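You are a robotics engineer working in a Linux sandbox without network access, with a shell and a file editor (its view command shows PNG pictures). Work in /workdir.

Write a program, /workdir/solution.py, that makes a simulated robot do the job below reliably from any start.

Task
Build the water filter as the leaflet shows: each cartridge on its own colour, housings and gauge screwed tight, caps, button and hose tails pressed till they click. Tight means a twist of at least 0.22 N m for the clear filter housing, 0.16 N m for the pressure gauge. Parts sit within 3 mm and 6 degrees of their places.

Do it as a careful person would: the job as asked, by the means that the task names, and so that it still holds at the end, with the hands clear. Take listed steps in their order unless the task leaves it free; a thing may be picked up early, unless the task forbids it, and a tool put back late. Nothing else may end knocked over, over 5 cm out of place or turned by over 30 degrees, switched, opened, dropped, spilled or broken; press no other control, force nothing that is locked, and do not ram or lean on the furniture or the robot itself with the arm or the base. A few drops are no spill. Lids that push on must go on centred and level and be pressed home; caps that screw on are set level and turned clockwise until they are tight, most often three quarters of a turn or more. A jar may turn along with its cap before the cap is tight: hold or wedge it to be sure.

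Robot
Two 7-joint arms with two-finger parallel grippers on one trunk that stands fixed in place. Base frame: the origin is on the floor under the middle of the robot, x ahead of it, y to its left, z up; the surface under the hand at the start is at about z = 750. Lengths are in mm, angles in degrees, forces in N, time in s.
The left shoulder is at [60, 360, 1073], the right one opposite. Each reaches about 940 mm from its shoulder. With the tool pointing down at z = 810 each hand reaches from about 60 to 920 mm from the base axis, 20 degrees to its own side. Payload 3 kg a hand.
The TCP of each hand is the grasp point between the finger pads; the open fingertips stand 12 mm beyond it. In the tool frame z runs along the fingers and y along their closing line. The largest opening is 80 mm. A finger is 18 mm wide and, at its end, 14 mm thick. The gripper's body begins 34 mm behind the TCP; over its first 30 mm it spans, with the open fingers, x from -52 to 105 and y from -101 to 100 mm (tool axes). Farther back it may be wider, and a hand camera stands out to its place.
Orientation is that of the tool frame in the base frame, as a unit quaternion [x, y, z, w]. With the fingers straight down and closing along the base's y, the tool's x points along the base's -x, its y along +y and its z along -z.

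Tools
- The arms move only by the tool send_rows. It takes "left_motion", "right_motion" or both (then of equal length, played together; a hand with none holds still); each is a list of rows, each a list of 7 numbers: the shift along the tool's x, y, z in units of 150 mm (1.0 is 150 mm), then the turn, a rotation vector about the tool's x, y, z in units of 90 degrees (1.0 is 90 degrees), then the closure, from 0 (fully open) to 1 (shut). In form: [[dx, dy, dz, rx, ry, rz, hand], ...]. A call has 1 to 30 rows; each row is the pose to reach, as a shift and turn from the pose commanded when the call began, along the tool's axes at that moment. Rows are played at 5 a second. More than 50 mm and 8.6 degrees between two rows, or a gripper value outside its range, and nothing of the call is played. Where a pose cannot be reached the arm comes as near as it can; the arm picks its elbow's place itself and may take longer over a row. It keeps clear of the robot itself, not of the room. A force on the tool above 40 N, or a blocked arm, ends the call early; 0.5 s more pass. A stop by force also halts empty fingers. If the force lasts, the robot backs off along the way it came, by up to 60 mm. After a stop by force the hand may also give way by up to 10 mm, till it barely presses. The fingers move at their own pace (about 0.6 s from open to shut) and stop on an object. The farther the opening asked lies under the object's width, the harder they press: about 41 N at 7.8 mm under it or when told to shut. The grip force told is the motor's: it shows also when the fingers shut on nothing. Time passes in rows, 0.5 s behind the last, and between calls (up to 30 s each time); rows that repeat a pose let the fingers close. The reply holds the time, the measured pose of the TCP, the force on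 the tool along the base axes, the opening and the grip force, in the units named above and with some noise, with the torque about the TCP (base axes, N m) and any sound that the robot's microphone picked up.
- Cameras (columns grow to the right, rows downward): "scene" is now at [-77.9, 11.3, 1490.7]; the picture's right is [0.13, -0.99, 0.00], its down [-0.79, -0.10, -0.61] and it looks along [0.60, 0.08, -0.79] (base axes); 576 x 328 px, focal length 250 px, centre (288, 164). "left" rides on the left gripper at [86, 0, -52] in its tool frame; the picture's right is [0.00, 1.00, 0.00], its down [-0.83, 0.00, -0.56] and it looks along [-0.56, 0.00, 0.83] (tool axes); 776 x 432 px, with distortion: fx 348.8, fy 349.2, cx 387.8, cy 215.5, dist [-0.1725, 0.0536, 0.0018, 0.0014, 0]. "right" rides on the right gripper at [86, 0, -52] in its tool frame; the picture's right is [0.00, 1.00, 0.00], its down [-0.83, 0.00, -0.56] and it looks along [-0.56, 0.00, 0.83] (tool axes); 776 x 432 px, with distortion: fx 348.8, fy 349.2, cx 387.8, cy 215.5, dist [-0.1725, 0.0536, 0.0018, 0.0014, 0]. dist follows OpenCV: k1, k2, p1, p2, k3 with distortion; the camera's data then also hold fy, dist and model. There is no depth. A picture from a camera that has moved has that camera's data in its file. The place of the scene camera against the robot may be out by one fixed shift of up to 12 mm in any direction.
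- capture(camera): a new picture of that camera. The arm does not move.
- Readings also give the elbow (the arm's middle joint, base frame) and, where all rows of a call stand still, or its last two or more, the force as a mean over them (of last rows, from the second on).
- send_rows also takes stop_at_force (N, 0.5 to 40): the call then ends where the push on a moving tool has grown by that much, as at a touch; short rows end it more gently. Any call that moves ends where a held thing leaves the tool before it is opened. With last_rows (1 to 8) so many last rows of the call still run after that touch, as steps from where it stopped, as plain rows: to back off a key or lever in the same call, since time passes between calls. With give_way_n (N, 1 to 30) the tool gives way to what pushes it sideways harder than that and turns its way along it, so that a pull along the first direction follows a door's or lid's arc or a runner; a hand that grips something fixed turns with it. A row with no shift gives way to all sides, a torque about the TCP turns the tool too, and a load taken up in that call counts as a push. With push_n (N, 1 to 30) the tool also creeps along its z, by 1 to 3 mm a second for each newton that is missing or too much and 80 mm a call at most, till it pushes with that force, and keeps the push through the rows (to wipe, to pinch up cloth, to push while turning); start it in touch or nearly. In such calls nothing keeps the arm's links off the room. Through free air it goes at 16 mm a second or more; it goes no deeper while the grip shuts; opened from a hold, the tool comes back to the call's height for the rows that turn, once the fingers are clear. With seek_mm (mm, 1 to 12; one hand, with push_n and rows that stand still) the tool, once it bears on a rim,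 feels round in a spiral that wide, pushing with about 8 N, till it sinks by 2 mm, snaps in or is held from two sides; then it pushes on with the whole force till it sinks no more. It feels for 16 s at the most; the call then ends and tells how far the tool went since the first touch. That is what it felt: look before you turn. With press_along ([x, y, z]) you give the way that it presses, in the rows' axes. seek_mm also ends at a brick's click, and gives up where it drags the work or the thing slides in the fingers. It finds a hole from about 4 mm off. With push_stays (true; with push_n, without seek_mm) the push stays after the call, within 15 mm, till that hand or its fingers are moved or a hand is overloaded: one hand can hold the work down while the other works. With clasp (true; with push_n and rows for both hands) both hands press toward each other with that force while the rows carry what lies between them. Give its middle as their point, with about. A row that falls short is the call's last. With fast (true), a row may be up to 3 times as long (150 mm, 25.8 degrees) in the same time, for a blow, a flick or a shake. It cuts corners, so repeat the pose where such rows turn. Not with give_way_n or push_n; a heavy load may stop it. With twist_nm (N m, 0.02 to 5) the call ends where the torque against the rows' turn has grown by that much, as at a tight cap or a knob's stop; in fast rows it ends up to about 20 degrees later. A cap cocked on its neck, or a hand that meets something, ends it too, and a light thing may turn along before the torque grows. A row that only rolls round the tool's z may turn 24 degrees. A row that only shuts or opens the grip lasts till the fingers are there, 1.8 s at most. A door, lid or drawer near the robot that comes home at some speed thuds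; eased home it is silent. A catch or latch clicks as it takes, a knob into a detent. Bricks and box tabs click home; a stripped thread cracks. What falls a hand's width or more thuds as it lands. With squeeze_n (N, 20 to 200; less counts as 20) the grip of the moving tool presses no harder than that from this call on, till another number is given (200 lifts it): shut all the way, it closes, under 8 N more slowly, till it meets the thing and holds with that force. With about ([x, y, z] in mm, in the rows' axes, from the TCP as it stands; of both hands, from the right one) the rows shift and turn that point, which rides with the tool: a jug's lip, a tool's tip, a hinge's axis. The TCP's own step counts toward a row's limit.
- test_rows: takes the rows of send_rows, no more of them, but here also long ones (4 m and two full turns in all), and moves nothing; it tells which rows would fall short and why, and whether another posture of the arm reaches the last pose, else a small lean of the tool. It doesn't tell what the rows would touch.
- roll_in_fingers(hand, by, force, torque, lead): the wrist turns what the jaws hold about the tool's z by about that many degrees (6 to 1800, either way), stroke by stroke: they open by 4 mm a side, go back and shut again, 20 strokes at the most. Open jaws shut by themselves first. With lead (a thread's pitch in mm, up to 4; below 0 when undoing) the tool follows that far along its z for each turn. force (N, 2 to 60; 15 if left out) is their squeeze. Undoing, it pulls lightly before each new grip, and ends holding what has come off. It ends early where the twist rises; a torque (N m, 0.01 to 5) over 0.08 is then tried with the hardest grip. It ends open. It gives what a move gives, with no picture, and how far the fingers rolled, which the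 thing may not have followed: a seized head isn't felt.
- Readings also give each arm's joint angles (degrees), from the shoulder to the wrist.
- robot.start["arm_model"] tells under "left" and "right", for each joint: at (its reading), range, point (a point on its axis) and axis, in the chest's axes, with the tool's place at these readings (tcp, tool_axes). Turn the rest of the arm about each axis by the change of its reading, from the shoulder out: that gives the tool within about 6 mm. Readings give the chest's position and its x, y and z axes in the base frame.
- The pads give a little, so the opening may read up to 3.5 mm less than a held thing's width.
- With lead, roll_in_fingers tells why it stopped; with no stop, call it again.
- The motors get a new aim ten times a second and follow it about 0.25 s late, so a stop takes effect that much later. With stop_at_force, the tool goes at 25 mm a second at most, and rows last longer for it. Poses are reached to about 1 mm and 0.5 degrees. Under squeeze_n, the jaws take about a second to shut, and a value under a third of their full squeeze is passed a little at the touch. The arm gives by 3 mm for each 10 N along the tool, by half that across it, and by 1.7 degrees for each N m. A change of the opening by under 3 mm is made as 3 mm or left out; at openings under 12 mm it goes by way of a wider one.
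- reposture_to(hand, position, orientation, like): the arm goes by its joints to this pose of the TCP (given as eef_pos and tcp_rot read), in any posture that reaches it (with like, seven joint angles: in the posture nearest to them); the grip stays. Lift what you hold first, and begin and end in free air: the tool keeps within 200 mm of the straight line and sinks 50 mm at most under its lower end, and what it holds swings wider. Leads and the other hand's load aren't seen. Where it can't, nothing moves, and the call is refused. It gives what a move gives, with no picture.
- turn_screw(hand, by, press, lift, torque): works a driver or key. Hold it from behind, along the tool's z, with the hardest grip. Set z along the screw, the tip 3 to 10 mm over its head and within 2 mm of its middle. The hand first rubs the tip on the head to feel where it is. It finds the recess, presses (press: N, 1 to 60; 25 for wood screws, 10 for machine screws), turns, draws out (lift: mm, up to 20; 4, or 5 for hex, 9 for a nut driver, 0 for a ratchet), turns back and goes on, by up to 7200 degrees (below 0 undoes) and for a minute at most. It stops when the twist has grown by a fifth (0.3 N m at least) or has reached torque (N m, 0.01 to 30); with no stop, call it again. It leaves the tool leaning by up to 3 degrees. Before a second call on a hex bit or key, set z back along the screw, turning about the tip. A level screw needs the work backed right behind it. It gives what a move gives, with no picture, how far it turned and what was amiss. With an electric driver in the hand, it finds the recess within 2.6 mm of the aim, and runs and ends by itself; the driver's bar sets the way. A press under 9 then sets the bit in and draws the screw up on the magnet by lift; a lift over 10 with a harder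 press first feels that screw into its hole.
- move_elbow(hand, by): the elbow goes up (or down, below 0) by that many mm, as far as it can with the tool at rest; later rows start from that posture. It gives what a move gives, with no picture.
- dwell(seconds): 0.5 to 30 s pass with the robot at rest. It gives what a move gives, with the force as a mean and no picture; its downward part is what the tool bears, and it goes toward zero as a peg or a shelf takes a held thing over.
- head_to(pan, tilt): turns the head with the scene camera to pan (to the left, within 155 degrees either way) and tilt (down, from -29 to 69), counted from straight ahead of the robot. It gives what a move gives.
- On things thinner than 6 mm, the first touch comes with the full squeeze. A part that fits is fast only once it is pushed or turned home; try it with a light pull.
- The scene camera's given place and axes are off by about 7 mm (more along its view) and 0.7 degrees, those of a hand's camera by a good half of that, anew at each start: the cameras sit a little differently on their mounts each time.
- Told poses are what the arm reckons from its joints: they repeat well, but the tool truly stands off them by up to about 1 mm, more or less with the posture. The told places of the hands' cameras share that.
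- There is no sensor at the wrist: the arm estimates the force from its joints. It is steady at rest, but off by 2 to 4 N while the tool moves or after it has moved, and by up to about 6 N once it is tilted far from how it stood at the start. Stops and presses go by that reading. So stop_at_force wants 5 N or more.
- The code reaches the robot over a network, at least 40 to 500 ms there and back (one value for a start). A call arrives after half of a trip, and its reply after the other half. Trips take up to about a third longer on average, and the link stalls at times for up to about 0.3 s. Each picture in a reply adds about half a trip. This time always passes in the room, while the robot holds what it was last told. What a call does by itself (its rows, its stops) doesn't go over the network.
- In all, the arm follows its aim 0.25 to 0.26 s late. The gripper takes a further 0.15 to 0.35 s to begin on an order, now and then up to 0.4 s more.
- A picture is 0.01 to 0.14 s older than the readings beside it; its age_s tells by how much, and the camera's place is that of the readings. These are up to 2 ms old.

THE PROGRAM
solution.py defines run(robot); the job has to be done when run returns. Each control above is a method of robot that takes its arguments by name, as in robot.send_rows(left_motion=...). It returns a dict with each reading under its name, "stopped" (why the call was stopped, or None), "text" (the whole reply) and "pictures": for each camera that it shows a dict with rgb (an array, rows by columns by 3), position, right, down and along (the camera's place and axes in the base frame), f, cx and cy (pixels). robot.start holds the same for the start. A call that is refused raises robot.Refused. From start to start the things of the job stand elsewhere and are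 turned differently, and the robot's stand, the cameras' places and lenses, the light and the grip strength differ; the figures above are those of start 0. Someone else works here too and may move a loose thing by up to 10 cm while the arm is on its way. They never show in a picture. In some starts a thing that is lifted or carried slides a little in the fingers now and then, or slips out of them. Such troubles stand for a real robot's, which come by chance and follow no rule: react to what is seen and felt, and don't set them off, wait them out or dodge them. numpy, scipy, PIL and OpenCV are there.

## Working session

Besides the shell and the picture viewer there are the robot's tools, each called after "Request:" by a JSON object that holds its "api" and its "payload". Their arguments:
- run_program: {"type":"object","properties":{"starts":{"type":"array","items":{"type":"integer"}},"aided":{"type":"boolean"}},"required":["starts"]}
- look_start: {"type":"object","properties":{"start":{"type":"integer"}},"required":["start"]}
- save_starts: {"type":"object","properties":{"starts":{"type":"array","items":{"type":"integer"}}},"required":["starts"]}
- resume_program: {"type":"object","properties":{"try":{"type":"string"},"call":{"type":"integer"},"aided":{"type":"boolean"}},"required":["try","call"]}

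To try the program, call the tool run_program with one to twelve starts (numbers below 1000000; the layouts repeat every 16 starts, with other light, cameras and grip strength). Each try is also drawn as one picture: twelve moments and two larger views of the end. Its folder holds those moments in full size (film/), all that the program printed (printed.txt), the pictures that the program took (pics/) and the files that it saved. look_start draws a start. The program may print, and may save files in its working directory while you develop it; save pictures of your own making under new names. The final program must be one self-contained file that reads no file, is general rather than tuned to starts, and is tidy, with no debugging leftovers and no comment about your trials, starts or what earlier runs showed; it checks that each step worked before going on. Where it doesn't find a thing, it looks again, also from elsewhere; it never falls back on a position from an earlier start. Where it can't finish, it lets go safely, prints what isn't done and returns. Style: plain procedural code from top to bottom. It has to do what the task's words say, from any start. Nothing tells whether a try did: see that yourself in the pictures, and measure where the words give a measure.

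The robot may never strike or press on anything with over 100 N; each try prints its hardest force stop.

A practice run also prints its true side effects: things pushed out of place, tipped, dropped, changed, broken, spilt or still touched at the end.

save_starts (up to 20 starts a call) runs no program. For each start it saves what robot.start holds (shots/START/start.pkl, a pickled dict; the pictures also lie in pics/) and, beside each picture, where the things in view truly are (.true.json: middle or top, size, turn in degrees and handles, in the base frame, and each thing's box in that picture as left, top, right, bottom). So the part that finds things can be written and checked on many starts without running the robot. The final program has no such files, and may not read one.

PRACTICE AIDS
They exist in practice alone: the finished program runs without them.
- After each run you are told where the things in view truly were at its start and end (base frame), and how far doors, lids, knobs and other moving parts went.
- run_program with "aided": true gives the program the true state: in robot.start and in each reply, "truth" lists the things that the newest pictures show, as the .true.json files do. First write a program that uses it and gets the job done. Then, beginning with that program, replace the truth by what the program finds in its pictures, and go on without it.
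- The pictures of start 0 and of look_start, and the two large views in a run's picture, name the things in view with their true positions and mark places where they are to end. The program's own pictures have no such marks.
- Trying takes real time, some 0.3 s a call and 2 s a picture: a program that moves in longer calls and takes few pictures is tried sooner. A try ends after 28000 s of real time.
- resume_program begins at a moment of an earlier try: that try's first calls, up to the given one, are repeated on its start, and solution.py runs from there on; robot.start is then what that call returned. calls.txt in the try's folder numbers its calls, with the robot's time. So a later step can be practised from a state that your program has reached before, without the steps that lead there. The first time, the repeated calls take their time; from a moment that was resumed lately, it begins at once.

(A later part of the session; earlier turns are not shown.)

```bash
cd /workdir; ls; wc -l src/*.py; cat mk.sh
```

```text
__pycache__
dev0.py
e1.py
e2.py
e2h.py
e3.py
e4.py
e5.py
ld.py
mk.sh
mont.py
ov.py
pics
pm.py
runs
shots
sol.py
solution.py
src
start0
t1.py
t10.py
t11.py
t12.py
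t13.py
t14.py
t15.py
t16.py
t17.py
t18.py
t19.py
t2.py
t20.py
t3.py
t4.py
t5.py
t6.py
t7.py
t8.py
t9.py
v
   67 src/a_head.py
   58 src/b_kin.py
  112 src/c_move.py
  160 src/d_cam.py
   49 src/dev.py
  137 src/e_model.py
  148 src/f_fit.py
  153 src/g_find.py
  116 src/h_clear.py
  138 src/i_look.py
  205 src/j_take.py
  185 src/k_mount.py
   97 src/l_run.py
 1625 total
#!/bin/bash
# mk.sh [exp.py] : solution.py = sources + dev helpers (+ experiment)
cd /workdir; (echo "import os;os.environ['OMP_NUM_THREADS']=os.environ['OPENBLAS_NUM_THREADS']='1'"; cat src/[a-y]_*.py src/dev.py $1) > solution.py; python3 -m py_compile solution.py
```

```bash
cd /workdir; cat src/a_head.py src/b_kin.py src/c_move.py src/d_cam.py src/e_model.py
```

```text
import cv2
import numpy as np
from scipy.spatial import cKDTree
from scipy.spatial.transform import Rotation

HANDS = ("left", "right")
OTHER = {"left": "right", "right": "left"}
SIDE = {"left": 1.0, "right": -1.0}
UP = np.array([0.0, 0.0, 1.0])
DOWN = np.diag([-1.0, 1.0, -1.0])           # fingers down, camera towards the robot

S = {}                                      # the robot, its last readings and all that is known of the bench


class Trouble(Exception):
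    """A step did not go as planned."""


# ---------------------------------------------------------------- geometry

def unit(v):
    v = np.asarray(v, float)
    return v / np.maximum(np.linalg.norm(v, axis=-1, keepdims=True), 1e-9)


def turn(axis, degrees):
    return Rotation.from_rotvec(unit(axis) * np.radians(degrees)).as_matrix()


def rotvec(matrix):
    return Rotation.from_matrix(matrix).as_rotvec(degrees=True)


def from_rotvec(degrees):
    return Rotation.from_rotvec(np.array(degrees, float), degrees=True).as_matrix()


def angle_of(matrix):
    return np.linalg.norm(rotvec(matrix), axis=-1)


def angle_between(a, b):
    return float(np.degrees(np.arccos(np.clip(unit(a) @ unit(b), -1, 1))))


def heading(degrees):
    a = np.radians(degrees)
    return np.stack([np.cos(a), np.sin(a), np.zeros_like(a)], -1)


def frame(z, x):
    """The axes with this z, and with x as near to the given one as can be."""
    z = unit(z)
    y = unit(np.cross(z, x))
    return np.stack([np.cross(y, z), y, z], -1)


def tool_down(yaw, lean=0.0):
    """The tool pointing down, turned by yaw; lean tips the camera's view towards straight down."""
    return turn(UP, yaw) @ turn([0, 1, 0], lean) @ DOWN


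def swing(a, b):
    """The shortest turn that takes direction a to direction b."""
    axis = np.cross(a, b)
    return turn(axis, angle_between(a, b)) if np.linalg.norm(axis) > 1e-7 else np.eye(3)


# ---------------------------------------------------------------- arm kinematics

def forward(hand, q):
    """For joint angles (n, 7): the TCPs, the tool axes, and a point on each joint and its axis."""
    model = S["arms"][hand]
    q = np.radians(np.atleast_2d(q) - model["at"])
    rot, shift = np.tile(np.eye(3), (len(q), 1, 1)), np.tile(S["chest"], (len(q), 1))
    points, axes = [], []
    for j in range(7):
        point, axis = model["point"][j], model["axis"][j]
        points.append(rot @ point + shift)
        axes.append(rot @ axis)
        k = np.array([[0, -axis[2], axis[1]], [axis[2], 0, -axis[0]], [-axis[1], axis[0], 0]])
        rot = rot @ (np.eye(3) + np.sin(q[:, j, None, None]) * k + (1 - np.cos(q[:, j, None, None])) * (k @ k))
        shift = points[-1] - rot @ point
    return rot @ model["tcp"] + shift, rot @ model["tool_axes"].T, np.stack(points, 1), np.stack(axes, 1)


def inverse(hand, p, rot, q, rounds=32):
    """Joint angles for the poses (n), starting at q, and how awkward each posture is (infinite: out of reach)."""
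    low, high = S["arms"][hand]["range"].T
    p, rot = np.reshape(p, (-1, 3)), np.reshape(rot, (-1, 3, 3))
    q = np.array(np.broadcast_to(q, (len(p), 7)), float)
    for step in range(rounds + 1):
        tcp, tool, points, axes = forward(hand, q)
        miss = np.hstack([(p - tcp) / 300, Rotation.from_matrix(rot @ tool.transpose(0, 2, 1)).as_rotvec()])
        if step == rounds:
            break
        jac = np.concatenate([np.cross(axes, tcp[:, None] - points) / 300, axes], 2)
        solver = jac @ np.linalg.inv(jac.transpose(0, 2, 1) @ jac + 4e-4 * np.eye(6))
        drift = np.zeros_like(q)
        if step < rounds - 6:
            drift = 0.25 * (np.exp((low - q) / 18) - np.exp((q - high) / 18))
            drift[:, 2] -= 0.12 * np.radians(q[:, 2])
        miss = miss - np.einsum("nji,nj->ni", jac, drift)
        change = np.degrees(drift + np.einsum("nji,ni->nj", solver, miss))
        change /= np.maximum(1, np.abs(change).max(1, keepdims=True) / 15)
        q = np.clip(q + change, low + 1, high - 1)
    room = np.minimum(q - low, high - q)
    room[:, 3] = np.minimum(room[:, 3], q[:, 3] - 32)
    awkward = ((np.maximum(30 - room, 0) / 8) ** 2).sum(1) + (q[:, 2] / 15) ** 2
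    return q, np.where((np.linalg.norm(miss, axis=1) < 0.004) & (room.min(1) > 4), awkward, np.inf)


def postures(hand, p, rot):
    """The easiest elbow-up posture for each pose, and how awkward it is."""
    p, rot = np.reshape(p, (-1, 3)), np.reshape(rot, (-1, 3, 3))
    low, high = S["arms"][hand]["range"][6]
    bearing = np.degrees(np.arctan2(p[:, 1] - 360 * SIDE[hand], p[:, 0] - 60))
    seed = np.tile([0.0, 5, 0, 120, 0, 60, 0], (len(p), 1))
    seed[:, 0] = -SIDE[hand] * bearing
    _, tool, _, _ = forward(hand, seed)
    rest = Rotation.from_matrix(tool.transpose(0, 2, 1) @ rot).as_quat()
    roll = SIDE[hand] * -np.degrees(2 * np.arctan2(rest[:, 2], rest[:, 3]))
    seed[:, 6] = np.clip((roll - (low + high) / 2 + 180) % 360 - 180 + (low + high) / 2, low + 5, high - 5)
    return inverse(hand, p, rot, seed)


# ---------------------------------------------------------------- moving

def call(name, **arguments):
    try:
        reply = getattr(S["robot"], name)(**arguments)
    except S["robot"].Refused as refusal:
        raise Trouble(f"{name} was refused: {refusal}")
    if "left_eef_pos" in reply:
        S["reading"] = reply
    heard = " ".join(text for text in reply["text"].splitlines() if text.startswith("heard"))
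    S["clicked"] |= "snap" in heard or "click" in heard
    trace_call(name, arguments, reply)  #DEV
    return reply


def reading(hand, what):
    return np.array(S["reading"][f"{hand}_{what}"], float)


def tool_pose(hand):
    return reading(hand, "eef_pos"), Rotation.from_quat(reading(hand, "tcp_rot")).as_matrix()


def aimed_pose(hand):
    """The pose that rows count from: between the last one asked for and the measured one."""
    p, rot = tool_pose(hand)
    aim = S["aim"].get(hand)
    if aim is None or np.linalg.norm(aim[0] - p) > 3 or angle_of(aim[1] @ rot.T) > 1.5:
        return p, rot
    return p + 0.6 * (aim[0] - p), from_rotvec(0.6 * rotvec(aim[1] @ rot.T)) @ rot


def arrived(hand, p, rot):
    here = tool_pose(hand)
    return np.linalg.norm(here[0] - p) < 4 and angle_of(here[1] @ rot.T) < 3


def send_rows(hand, steps, **options):
    """Play steps of a shift (mm) and a turn (degrees) along the tool's axes, and an opening (mm)."""
    rows = [[*(float(v) / 150 for v in shift), *(float(v) / 90 for v in spin), float(np.clip(1 - gap / 80, 0, 1))]
            for shift, spin, gap in steps]
    S["aim"][hand], S["gap"][hand], S["busy"] = None, steps[-1][2], hand
    reply = call("send_rows", **{hand + "_motion": rows}, **options)
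    if held(hand) and S["gap"][hand] == 0 and reading(hand, "opening") < 2:
        raise Trouble(f"the {held(hand)['kind']} has slipped out of the fingers")
    return reply


def send(hand, poses, **options):
    """Play these poses (base frame). Tells whether the call was stopped."""
    for first in range(0, len(poses), 30):
        (p0, rot0), some = aimed_pose(hand), poses[first:first + 30]
        if send_rows(hand, [(rot0.T @ (p - p0), rotvec(rot0.T @ rot), S["gap"][hand]) for p, rot in some], **options)["stopped"]:
            return True
        S["aim"][hand] = None if "push_n" in options else some[-1]
        if first + 30 < len(poses) and not arrived(hand, *some[-1]):
            return True
    return False


def line(start, end, step=40.0):
    """Poses along the straight way from start to end."""
    (p0, rot0), (p1, rot1) = start, end
    w = rotvec(rot1 @ rot0.T)
    n = int(max(np.linalg.norm(p1 - p0) / step, np.linalg.norm(w) / 7)) + 1
    return [(p0 + (p1 - p0) * i / n, from_rotvec(w * i / n) @ rot0) for i in range(1, n + 1)]


def move(hand, p, rot, step=30.0):
    """Go straight to a pose through free air."""
    if send(hand, line(aimed_pose(hand), (p, rot), step) + [(p, rot)]):
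        raise Trouble(f"the {hand} hand was stopped on its way")


def feel_to(hand, p, rot, step=5.0):
    """Come into line with a pose and go to it along the fingers, ending at a touch. Tells how far short it fell."""
    start = aimed_pose(hand)
    above = (p + rot[:, 2] * ((start[0] - p) @ rot[:, 2]), rot)
    send(hand, line(start, above, 5) + line(above, (p, rot), step), stop_at_force=7)
    return float((p - tool_pose(hand)[0]) @ rot[:, 2])


def back_off(hand, far):
    p, rot = aimed_pose(hand)
    move(hand, p - rot[:, 2] * far, rot, step=20)


def grip(hand, gap, squeeze=200):
    """Open or shut the fingers, and tell the opening."""
    S["gap"][hand] = gap
    send(hand, [aimed_pose(hand)], squeeze_n=squeeze)
    return float(reading(hand, "opening"))


def go_by_joints(hand, p, rot):
    quaternion, like = Rotation.from_matrix(rot).as_quat(), postures(hand, p, rot)[0][0]
    S["aim"][hand], S["busy"] = None, hand
    if call("reposture_to", hand=hand, position=p.tolist(), orientation=quaternion.tolist(), like=like.tolist())["stopped"]:
        raise Trouble(f"the {hand} arm was stopped on its way")


def begin(robot):
    start = robot.start
    S.update(robot=robot, reading=start, aim={}, gap={hand: 80.0 for hand in HANDS}, busy=HANDS[0], clicked=False, spot=None,
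             fix={}, mount={}, gain={}, things=[], leaflet=[], fixtures=[], chest=np.array(start["chest position"], float),
             arms={hand: {k: np.array(v) for k, v in start["arm_model"][hand].items()} for hand in HANDS})
    for hand in HANDS:
        S["arms"][hand]["axis"] = unit(S["arms"][hand]["axis"])
        picture, (p, rot) = start["pictures"][hand], tool_pose(hand)
        S["mount"][hand] = (rot.T @ (np.array(picture["position"]) - p),
                            rot.T @ np.array([picture[k] for k in ("right", "down", "along")]).T)

# ---------------------------------------------------------------- cameras

def make_view(picture, hand=None):
    """A picture with its camera. For a hand camera the tool's pose at the moment of the picture is kept."""
    view = dict(hand=hand, rgb=picture["rgb"], smooth=cv2.GaussianBlur(picture["rgb"].astype(np.float32), (0, 0), 0.7),
                told=np.array(picture["position"], float),
                told_axes=Rotation.from_matrix(np.array([picture[k] for k in ("right", "down", "along")]).T).as_matrix(),
                focal=np.array([picture["f"], picture.get("fy", picture["f"])]),
                centre=np.array([picture["cx"], picture["cy"]]) - 0.5,
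                dist=np.array(picture.get("dist", np.zeros(5)), float))
    if hand:
        place, axes = S["mount"][hand]
        view["tool_axes"] = view["told_axes"] @ axes.T
        view["tcp"] = view["told"] - view["tool_axes"] @ place
        view["gap"] = float(reading(hand, "opening"))
    return correct(view, S["fix"].get(hand, np.zeros(6)))


def correct(view, fix):
    """Shift (mm) and turn (degrees) the camera from its told place, in its own axes."""
    view["eye"] = view["told"] + view["told_axes"] @ fix[:3]
    view["axes"] = view["told_axes"] @ from_rotvec(fix[3:])
    return view


def project(view, points):
    """Pixels of points (..., 3); what is behind the camera or far aside gets a place outside the picture."""
    c = (points - view["eye"]) @ view["axes"]
    z = np.maximum(c[..., 2], 1e-3)
    x, y = np.clip(c[..., 0] / z, -3, 3), np.clip(c[..., 1] / z, -3, 3)
    k1, k2, p1, p2, _ = view["dist"]
    r2 = x * x + y * y
    bend = 1 + k1 * r2 + k2 * r2 * r2
    return np.stack([x * bend + 2 * p1 * x * y + p2 * (r2 + 2 * x * x),
                     y * bend + p1 * (r2 + 2 * y * y) + 2 * p2 * x * y], -1) * view["focal"] + view["centre"]


def in_picture(view, px, border=4):
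    return ((px > border) & (px < np.array(view["rgb"].shape[1::-1]) - 1 - border)).all(-1)


def camera_rays(view, pixels):
    k = np.array([[view["focal"][0], 0, view["centre"][0]], [0, view["focal"][1], view["centre"][1]], [0, 0, 1]])
    flat = cv2.undistortPointsIter(np.array(pixels, float).reshape(-1, 1, 2), k, view["dist"], None, None,
                                   (cv2.TERM_CRITERIA_COUNT, 25, 0))[:, 0]
    return unit(np.hstack([flat, np.ones((len(flat), 1))]))


def meet(eye_a, ray_a, eye_b, ray_b):
    """For pairs of rays: their miss as an angle, and the point where they come closest."""
    normal, span = np.cross(ray_a, ray_b), eye_b - eye_a
    size = np.maximum((normal * normal).sum(-1), 1e-9)
    far_a, far_b = (np.cross(span, ray_b) * normal).sum(-1) / size, (np.cross(span, ray_a) * normal).sum(-1) / size
    miss = (span * normal).sum(-1) / np.sqrt(size) / np.maximum(np.hypot(far_a, far_b), 50)
    return miss, (eye_a + ray_a * far_a[:, None] + eye_b + ray_b * far_b[:, None]) / 2


def matched_rays(views):
    """Features seen in two pictures: the numbers of the pictures and the rays in the cameras' axes."""
    sift, found = cv2.SIFT_create(1500, contrastThreshold=0.012, enable_precise_upscale=True), []
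    for view in views:
        keys, looks = sift.detectAndCompute(cv2.cvtColor(view["rgb"], cv2.COLOR_RGB2GRAY), None)
        keep = [i for i, key in enumerate(keys) if key.size < 14]
        found.append((camera_rays(view, [keys[i].pt for i in keep]), looks[keep]))
    pairs = []
    for i, a in enumerate(views):
        for j, b in enumerate(views[:i]):
            if np.linalg.norm(a["eye"] - b["eye"]) < 40:
                continue
            best = cv2.BFMatcher().knnMatch(found[i][1], found[j][1], k=2)
            good = np.array([(m.queryIdx, m.trainIdx) for m, n in best if m.distance < 0.75 * n.distance], int).reshape(-1, 2)
            ray_a, ray_b = found[i][0][good[:, 0]], found[j][0][good[:, 1]]
            miss, points = meet(a["eye"], ray_a @ a["axes"].T, b["eye"], ray_b @ b["axes"].T)
            keep = (np.abs(miss) < 0.035) & (points[:, 2] > 700) & (points[:, 2] < np.minimum(a["eye"], b["eye"])[2] - 90)
            keep &= ((ray_a @ a["axes"].T) * (ray_b @ b["axes"].T)).sum(1) < 0.99
            pairs += [(i, j, *ra, *rb) for ra, rb in zip(ray_a[keep], ray_b[keep])]
    pairs = np.array(pairs).reshape(-1, 8)
    return pairs[:, 0].astype(int), pairs[:, 1].astype(int), pairs[:, 2:5], pairs[:, 5:]


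def sample(image, pixels):
    pixels = np.asarray(pixels, np.float32)
    flat = pixels.reshape(-1, 2)
    flat = np.pad(flat, ((0, -len(flat) % 512 or 512 * (len(flat) == 0)), (0, 0))).reshape(-1, 512, 2)
    values = cv2.remap(image, flat, None, cv2.INTER_LINEAR, borderMode=cv2.BORDER_REPLICATE)
    return values.reshape((-1,) + image.shape[2:])[:pixels.size // 2].reshape(pixels.shape[:-1] + image.shape[2:])


def edge_pixels(view, edges):
    """Pixels and outward normals of edge points, each given as (point, step along the edge, step outward)."""
    px = project(view, edges)
    normal = unit(px[:, 1] - px[:, 0])[:, ::-1] * [1, -1]
    return px[:, 0], normal * np.sign(((px[:, 2] - px[:, 0]) * normal).sum(1))[:, None]


def pad_edges(view):
    """The four edges of each black finger pad that the hand's own camera sees well."""
    along, edges = np.linspace(0, 1, 8)[:, None], []
    for side in (-1, 1):
        for a, b, out in (((8.34, 9.41, -3.6), (8.34, 9.41, 7.9), (0, 1, 0)), ((6.3, 8.06, -5.56), (-6.3, 8.06, -5.56), (0, 1, 0)),
                          ((8.34, 2.5, 9.94), (8.34, 7.9, 9.94), (0, 0, 1)), ((-8.34, 1.5, -5.56), (-8.34, 6.6, -5.56), (-1, 0, 0))):
            p = np.array(a) * (1 - along) + np.array(b) * along + [0, view["gap"] / 2, 0]
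            edges.append(np.stack([p, p + 0.02 * (np.array(b) - a), p + 0.3 * np.array(out)], 1) * [1, side, 1])
    return edge_pixels(view, view["tcp"] + np.concatenate(edges) @ view["tool_axes"].T)


def find_pads(views):
    """Where the pads' edges are in the mean of one hand's pictures, in which all but the fingers is blurred."""
    grey = cv2.GaussianBlur(np.mean([view["rgb"].mean(2) for view in views], 0).astype(np.float32) + 1, (0, 0), 1)
    shifts = np.stack(np.meshgrid(np.arange(-45, 46.0), np.arange(-45, 46.0)), -1).reshape(-1, 1, 2)
    steps, found = np.arange(-7, 7.01, 0.25), []
    for px, normal in zip(*(np.split(a, 2) for a in pad_edges(views[0]))):
        bright = lambda out: np.log(sample(grey, px + shifts + out * normal))
        px = px + shifts[(np.minimum(bright(2.5) - bright(-2.5), 0.7) - 0.5 * bright(-4)).mean(1).argmax()]
        profile = sample(grey, px[:, None] + normal[:, None] * steps[:, None])
        found.append(px + normal * peak_centre(profile[:, 4:] - profile[:, :-4], steps[2:-2])[:, None])
    return np.concatenate(found)


def peak_centre(strength, steps, best=None):
    """For each row, the middle of its highest (or the given) peak."""
    best = strength.argmax(1) if best is None else best
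    weight = np.maximum(strength - 0.6 * strength[np.arange(len(best)), best, None], 0) + 1e-9
    weight = weight * (np.abs(steps - steps[best, None]) < 2.1)
    return (weight * steps).sum(1) / weight.sum(1)


def calibrate(views):
    """Find how the hand cameras really sit, from features seen in several pictures and from the finger pads."""
    i, j, ray_a, ray_b = matched_rays(views)
    told, axes = np.array([v["told"] for v in views]), np.array([v["told_axes"] for v in views])
    hand_of = np.array([HANDS.index(v["hand"]) for v in views])
    own = [[v for v in views if v["hand"] == hand] for hand in HANDS]
    pads = [find_pads(group) for group in own]

    def misses(x):
        fixes = x[:12].reshape(2, 6)[hand_of] + x[12:].reshape(-1, 6)
        eyes, turned = told + np.einsum("nij,nj->ni", axes, fixes[:, :3]), axes @ from_rotvec(fixes[:, 3:])
        miss, points = meet(eyes[i], np.einsum("nij,nj->ni", turned[i], ray_a), eyes[j], np.einsum("nij,nj->ni", turned[j], ray_b))
        rows = [350 * miss]
        for group, found, fix in zip(own, pads, x[:12].reshape(2, 6)):
            px, normal = pad_edges(correct(group[0], fix))
            rows.append(((found - px) * normal).sum(1))
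        return np.concatenate(rows), points

    spread = np.r_[np.tile([3, 3, 4, 0.3, 0.3, 0.3], 2), np.tile([0.3, 0.3, 0.3, 0.03, 0.03, 0.03], len(views))]
    x = np.zeros(len(spread))
    for n, scale in enumerate((15, 10, 6, 4, 3, 2, 1.5, 1, 0.7, 0.7, 0.7, 0.7)):
        miss, points = misses(x)
        if n % 4 == 0:
            jac = np.stack([(misses(x + 0.05 * e)[0] - miss) / 0.05 for e in np.eye(len(x))], 1)
        weight = 1 / (scale ** 2 + miss ** 2)
        x -= np.linalg.solve(jac.T @ (jac * weight[:, None]) + np.diag(spread ** -2), jac.T @ (weight * miss) + x / spread ** 2)
    for group, hand, fix in zip(own, HANDS, x[:12].reshape(2, 6)):
        S["fix"][hand] = fix
        for view in group:
            correct(view, fix)
    return points[np.abs(miss[:len(i)]) < 0.7]



# ---------------------------------------------------------------- the things' shapes

TABLE_Z, MAT_Z, PUCK_Z = 750.0, 757.0, 769.3
# Round parts, from the socket up, as tubes: colour, inner radius, outer radius, from, to.
SHAPES = {
    "button": [("yellow", 0, 9.65, 0.4, 16.5), ("hole", 0, 3.8, 0, 0.4)],
    "tail": [("brass", 0, 8.55, 0.2, 16.2), ("brass", 0, 4.8, 16.2, 31.4), ("brass", 0, 4.1, 31.4, 36), ("hole", 0, 4.2, 0, 0.2)],
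    "gauge": [("steel", 0, 18.4, 12.5, 27.8), ("white", 0, 18.2, 27.8, 28.1), ("brass", 0, 10.5, 0, 12.5)],
    "ring": [("red", 23.1, 27.45, 0.7, 4.4)],
    "cap": [("green", 0, 12.55, 0.2, 13.3), ("hole", 0, 5, 0, 0.2)],
    "housing": [("pale", 0, 18.3, 135.7, 151.7), ("pale", 23, 27.9, 0.7, 13.4), ("clear", 0, 27, 13.4, 135.7)],
    "pin": [("wood", 0, 4.3, 0, 8)],
}
COLOURS = ("white", "black", "orange")
for colour in COLOURS:
    SHAPES[colour] = [(colour, 0, 16, 7, 92), (colour, 0, 16.45, 92, 98.8), ("steel", 0, 5, 98.8, 105.8),
                      ("white" if colour == "white" else "steel", 0, 16.1, 0.4, 7), ("hole", 0, 6, 0, 0.4)]
# The base in its own axes: half length, half width, corner radius and height of the slab, and what stands on it.
HALF_X, HALF_Y, CORNER, SLAB = 134.4, 65.3, 20.0, 30.0
BOSSES = {"white": (-85.0, 21.0), "black": (0.0, 21.0), "orange": (85.0, 21.0)}
PEGS = {"in": (-107.0, -43.0), "gauge": (-42.5, -43.0), "button": (42.5, -43.0), "out": (107.0, -43.0)}
BOSS_TOP, SPIGOT_TOP, PEG_TOP = 46.0, 66.0, 40.0


def new_thing(kind, p, rot):
    """A thing: p is the middle of its foot or socket, and the last column of rot is its axis."""
    return dict(kind=kind, p=np.array(p, float), rot=np.array(rot, float), on=None)


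def things_of(kind):
    return [thing for thing in S["things"] if thing["kind"] == kind]


def held(hand):
    return next((thing for thing in S["things"] if thing["on"] == hand), None)


def forget(thing):
    S["things"] = [other for other in S["things"] if other is not thing]


def carrier_pose(carrier):
    return tool_pose(carrier) if carrier in HANDS else (S["base"]["p"], S["base"]["rot"])


def attach(thing, carrier):
    """From now on the thing goes along with a hand or with the base."""
    p, rot = carrier_pose(carrier)
    thing.update(on=carrier, local=(rot.T @ (thing["p"] - p), rot.T @ thing["rot"]))


def follow():
    """Bring the places of held and mounted things up to date."""
    for thing in S["things"]:
        if thing["on"]:
            p, rot = carrier_pose(thing["on"])
            thing["p"], thing["rot"] = p + rot @ thing["local"][0], rot @ thing["local"][1]


def tilt_of(thing):
    return angle_between(thing["rot"][:, 2], UP)


def height_of(kind):
    return max(tube[-1] for tube in own_tubes(kind))


def radius_of(kind):
    return max(tube[4] for tube in own_tubes(kind))


def middle(thing):
    return thing["p"] + thing["rot"][:, 2] * height_of(thing["kind"]) / 2


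def own_tubes(kind):
    """Colour, x, y, inner radius, outer radius, from, to."""
    if kind != "base":
        return [(c, 0, 0, *sizes) for c, *sizes in SHAPES[kind]]
    tubes = [("blue", x * (HALF_X - CORNER), y * (HALF_Y - CORNER), 0, CORNER, 2.2, SLAB - 1) for x in (-1, 1) for y in (-1, 1)]
    for colour, (x, y) in BOSSES.items():
        tubes += [("white", x, y, 0, 21.7, SLAB + 1, BOSS_TOP - 0.6), (colour, x, y, 0, 18.3, BOSS_TOP - 0.6, BOSS_TOP),
                  (colour, x, y, 0, 5.7, BOSS_TOP, SPIGOT_TOP - 0.6)]
    return tubes + [({"gauge": "brass", "button": "white"}.get(name, "steel"), x, y, 0, 3.3, SLAB, PEG_TOP - 0.6)
                    for name, (x, y) in PEGS.items()]


def lowest(thing):
    axis = thing["rot"][:, 2]
    return thing["p"][2] + min(min(z0 * axis[2], z1 * axis[2]) - outer * np.hypot(*axis[:2])
                               for _, _, _, _, outer, z0, z1 in own_tubes(thing["kind"]))


def finger_boxes(gap):
    """Lower and upper corners in the tool's axes."""
    half = gap / 2
    boxes = [((-9, half, -6), (9, half + 14.5, 12)), ((-10, half + 8, -14), (10, half + 21, -5)),
             ((-11, half + 11, -34), (11, half + 27, -14))]
    return boxes + [((a[0], -b[1], a[2]), (b[0], -a[1], b[2])) for a, b in boxes]


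def solids(things, clear_too=False):
    """The tubes (colour, foot, axis, radii, length) and boxes (colour, place, axes, corners) of these things."""
    tubes, boxes = [], []
    for thing in things:
        p, rot = thing["p"], thing["rot"]
        tubes += [(c, p + rot @ (x, y, z0), rot[:, 2], inner, outer, z1 - z0)
                  for c, x, y, inner, outer, z0, z1 in own_tubes(thing["kind"]) if clear_too or c != "clear"]
        if thing["kind"] == "base":
            boxes += [("blue", p, rot, (-x, -y, 2.2), (x, y, SLAB - 1)) for x, y in ((HALF_X, HALF_Y - CORNER), (HALF_X - CORNER, HALF_Y))]
    return tubes, boxes


def cast(eye, targets, tubes, boxes):
    """For rays from the eye through the targets: the number of the first solid met (-1: none) and how far it is."""
    d, far = unit(targets - eye), [np.full((len(targets), 1), 1e6)]
    with np.errstate(invalid="ignore", divide="ignore"):
        if tubes:
            foot, axis, inner, outer, length = (np.array(column) for column in list(zip(*tubes))[1:])
            o = eye - foot
            oz, dz = (o * axis).sum(1), d @ axis.T
            a, b, c = 1 - dz * dz + 1e-14, d @ o.T - oz * dz, (o * o).sum(1) - oz * oz
            root, hole = np.sqrt(b * b - a * (c - outer ** 2)), np.sqrt(b * b - a * (c - inner ** 2))
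            enter = np.maximum((-b - root) / a, np.minimum(-oz / dz, (length - oz) / dz))
            leave = np.minimum((-b + root) / a, np.maximum(-oz / dz, (length - oz) / dz))
            enter = np.where((enter > (-b - hole) / a) & (enter < (-b + hole) / a), (-b + hole) / a, enter)
            far.append(np.where((enter < leave) & (enter > 0), enter, np.inf))
        if boxes:
            p, rot, low, high = (np.array(column, float) for column in list(zip(*boxes))[1:])
            o, e = np.einsum("bi,bij->jb", eye - p, rot)[:, None], d @ rot.transpose(2, 1, 0)
            one, two = (low.T[:, None] - o) / e, (high.T[:, None] - o) / e
            enter, leave = np.minimum(one, two).max(0), np.maximum(one, two).min(0)
            far.append(np.where((enter < leave) & (enter > 0), enter, np.inf))
    far = np.hstack(far)
    return far.argmin(1) - 1, far.min(1)
```

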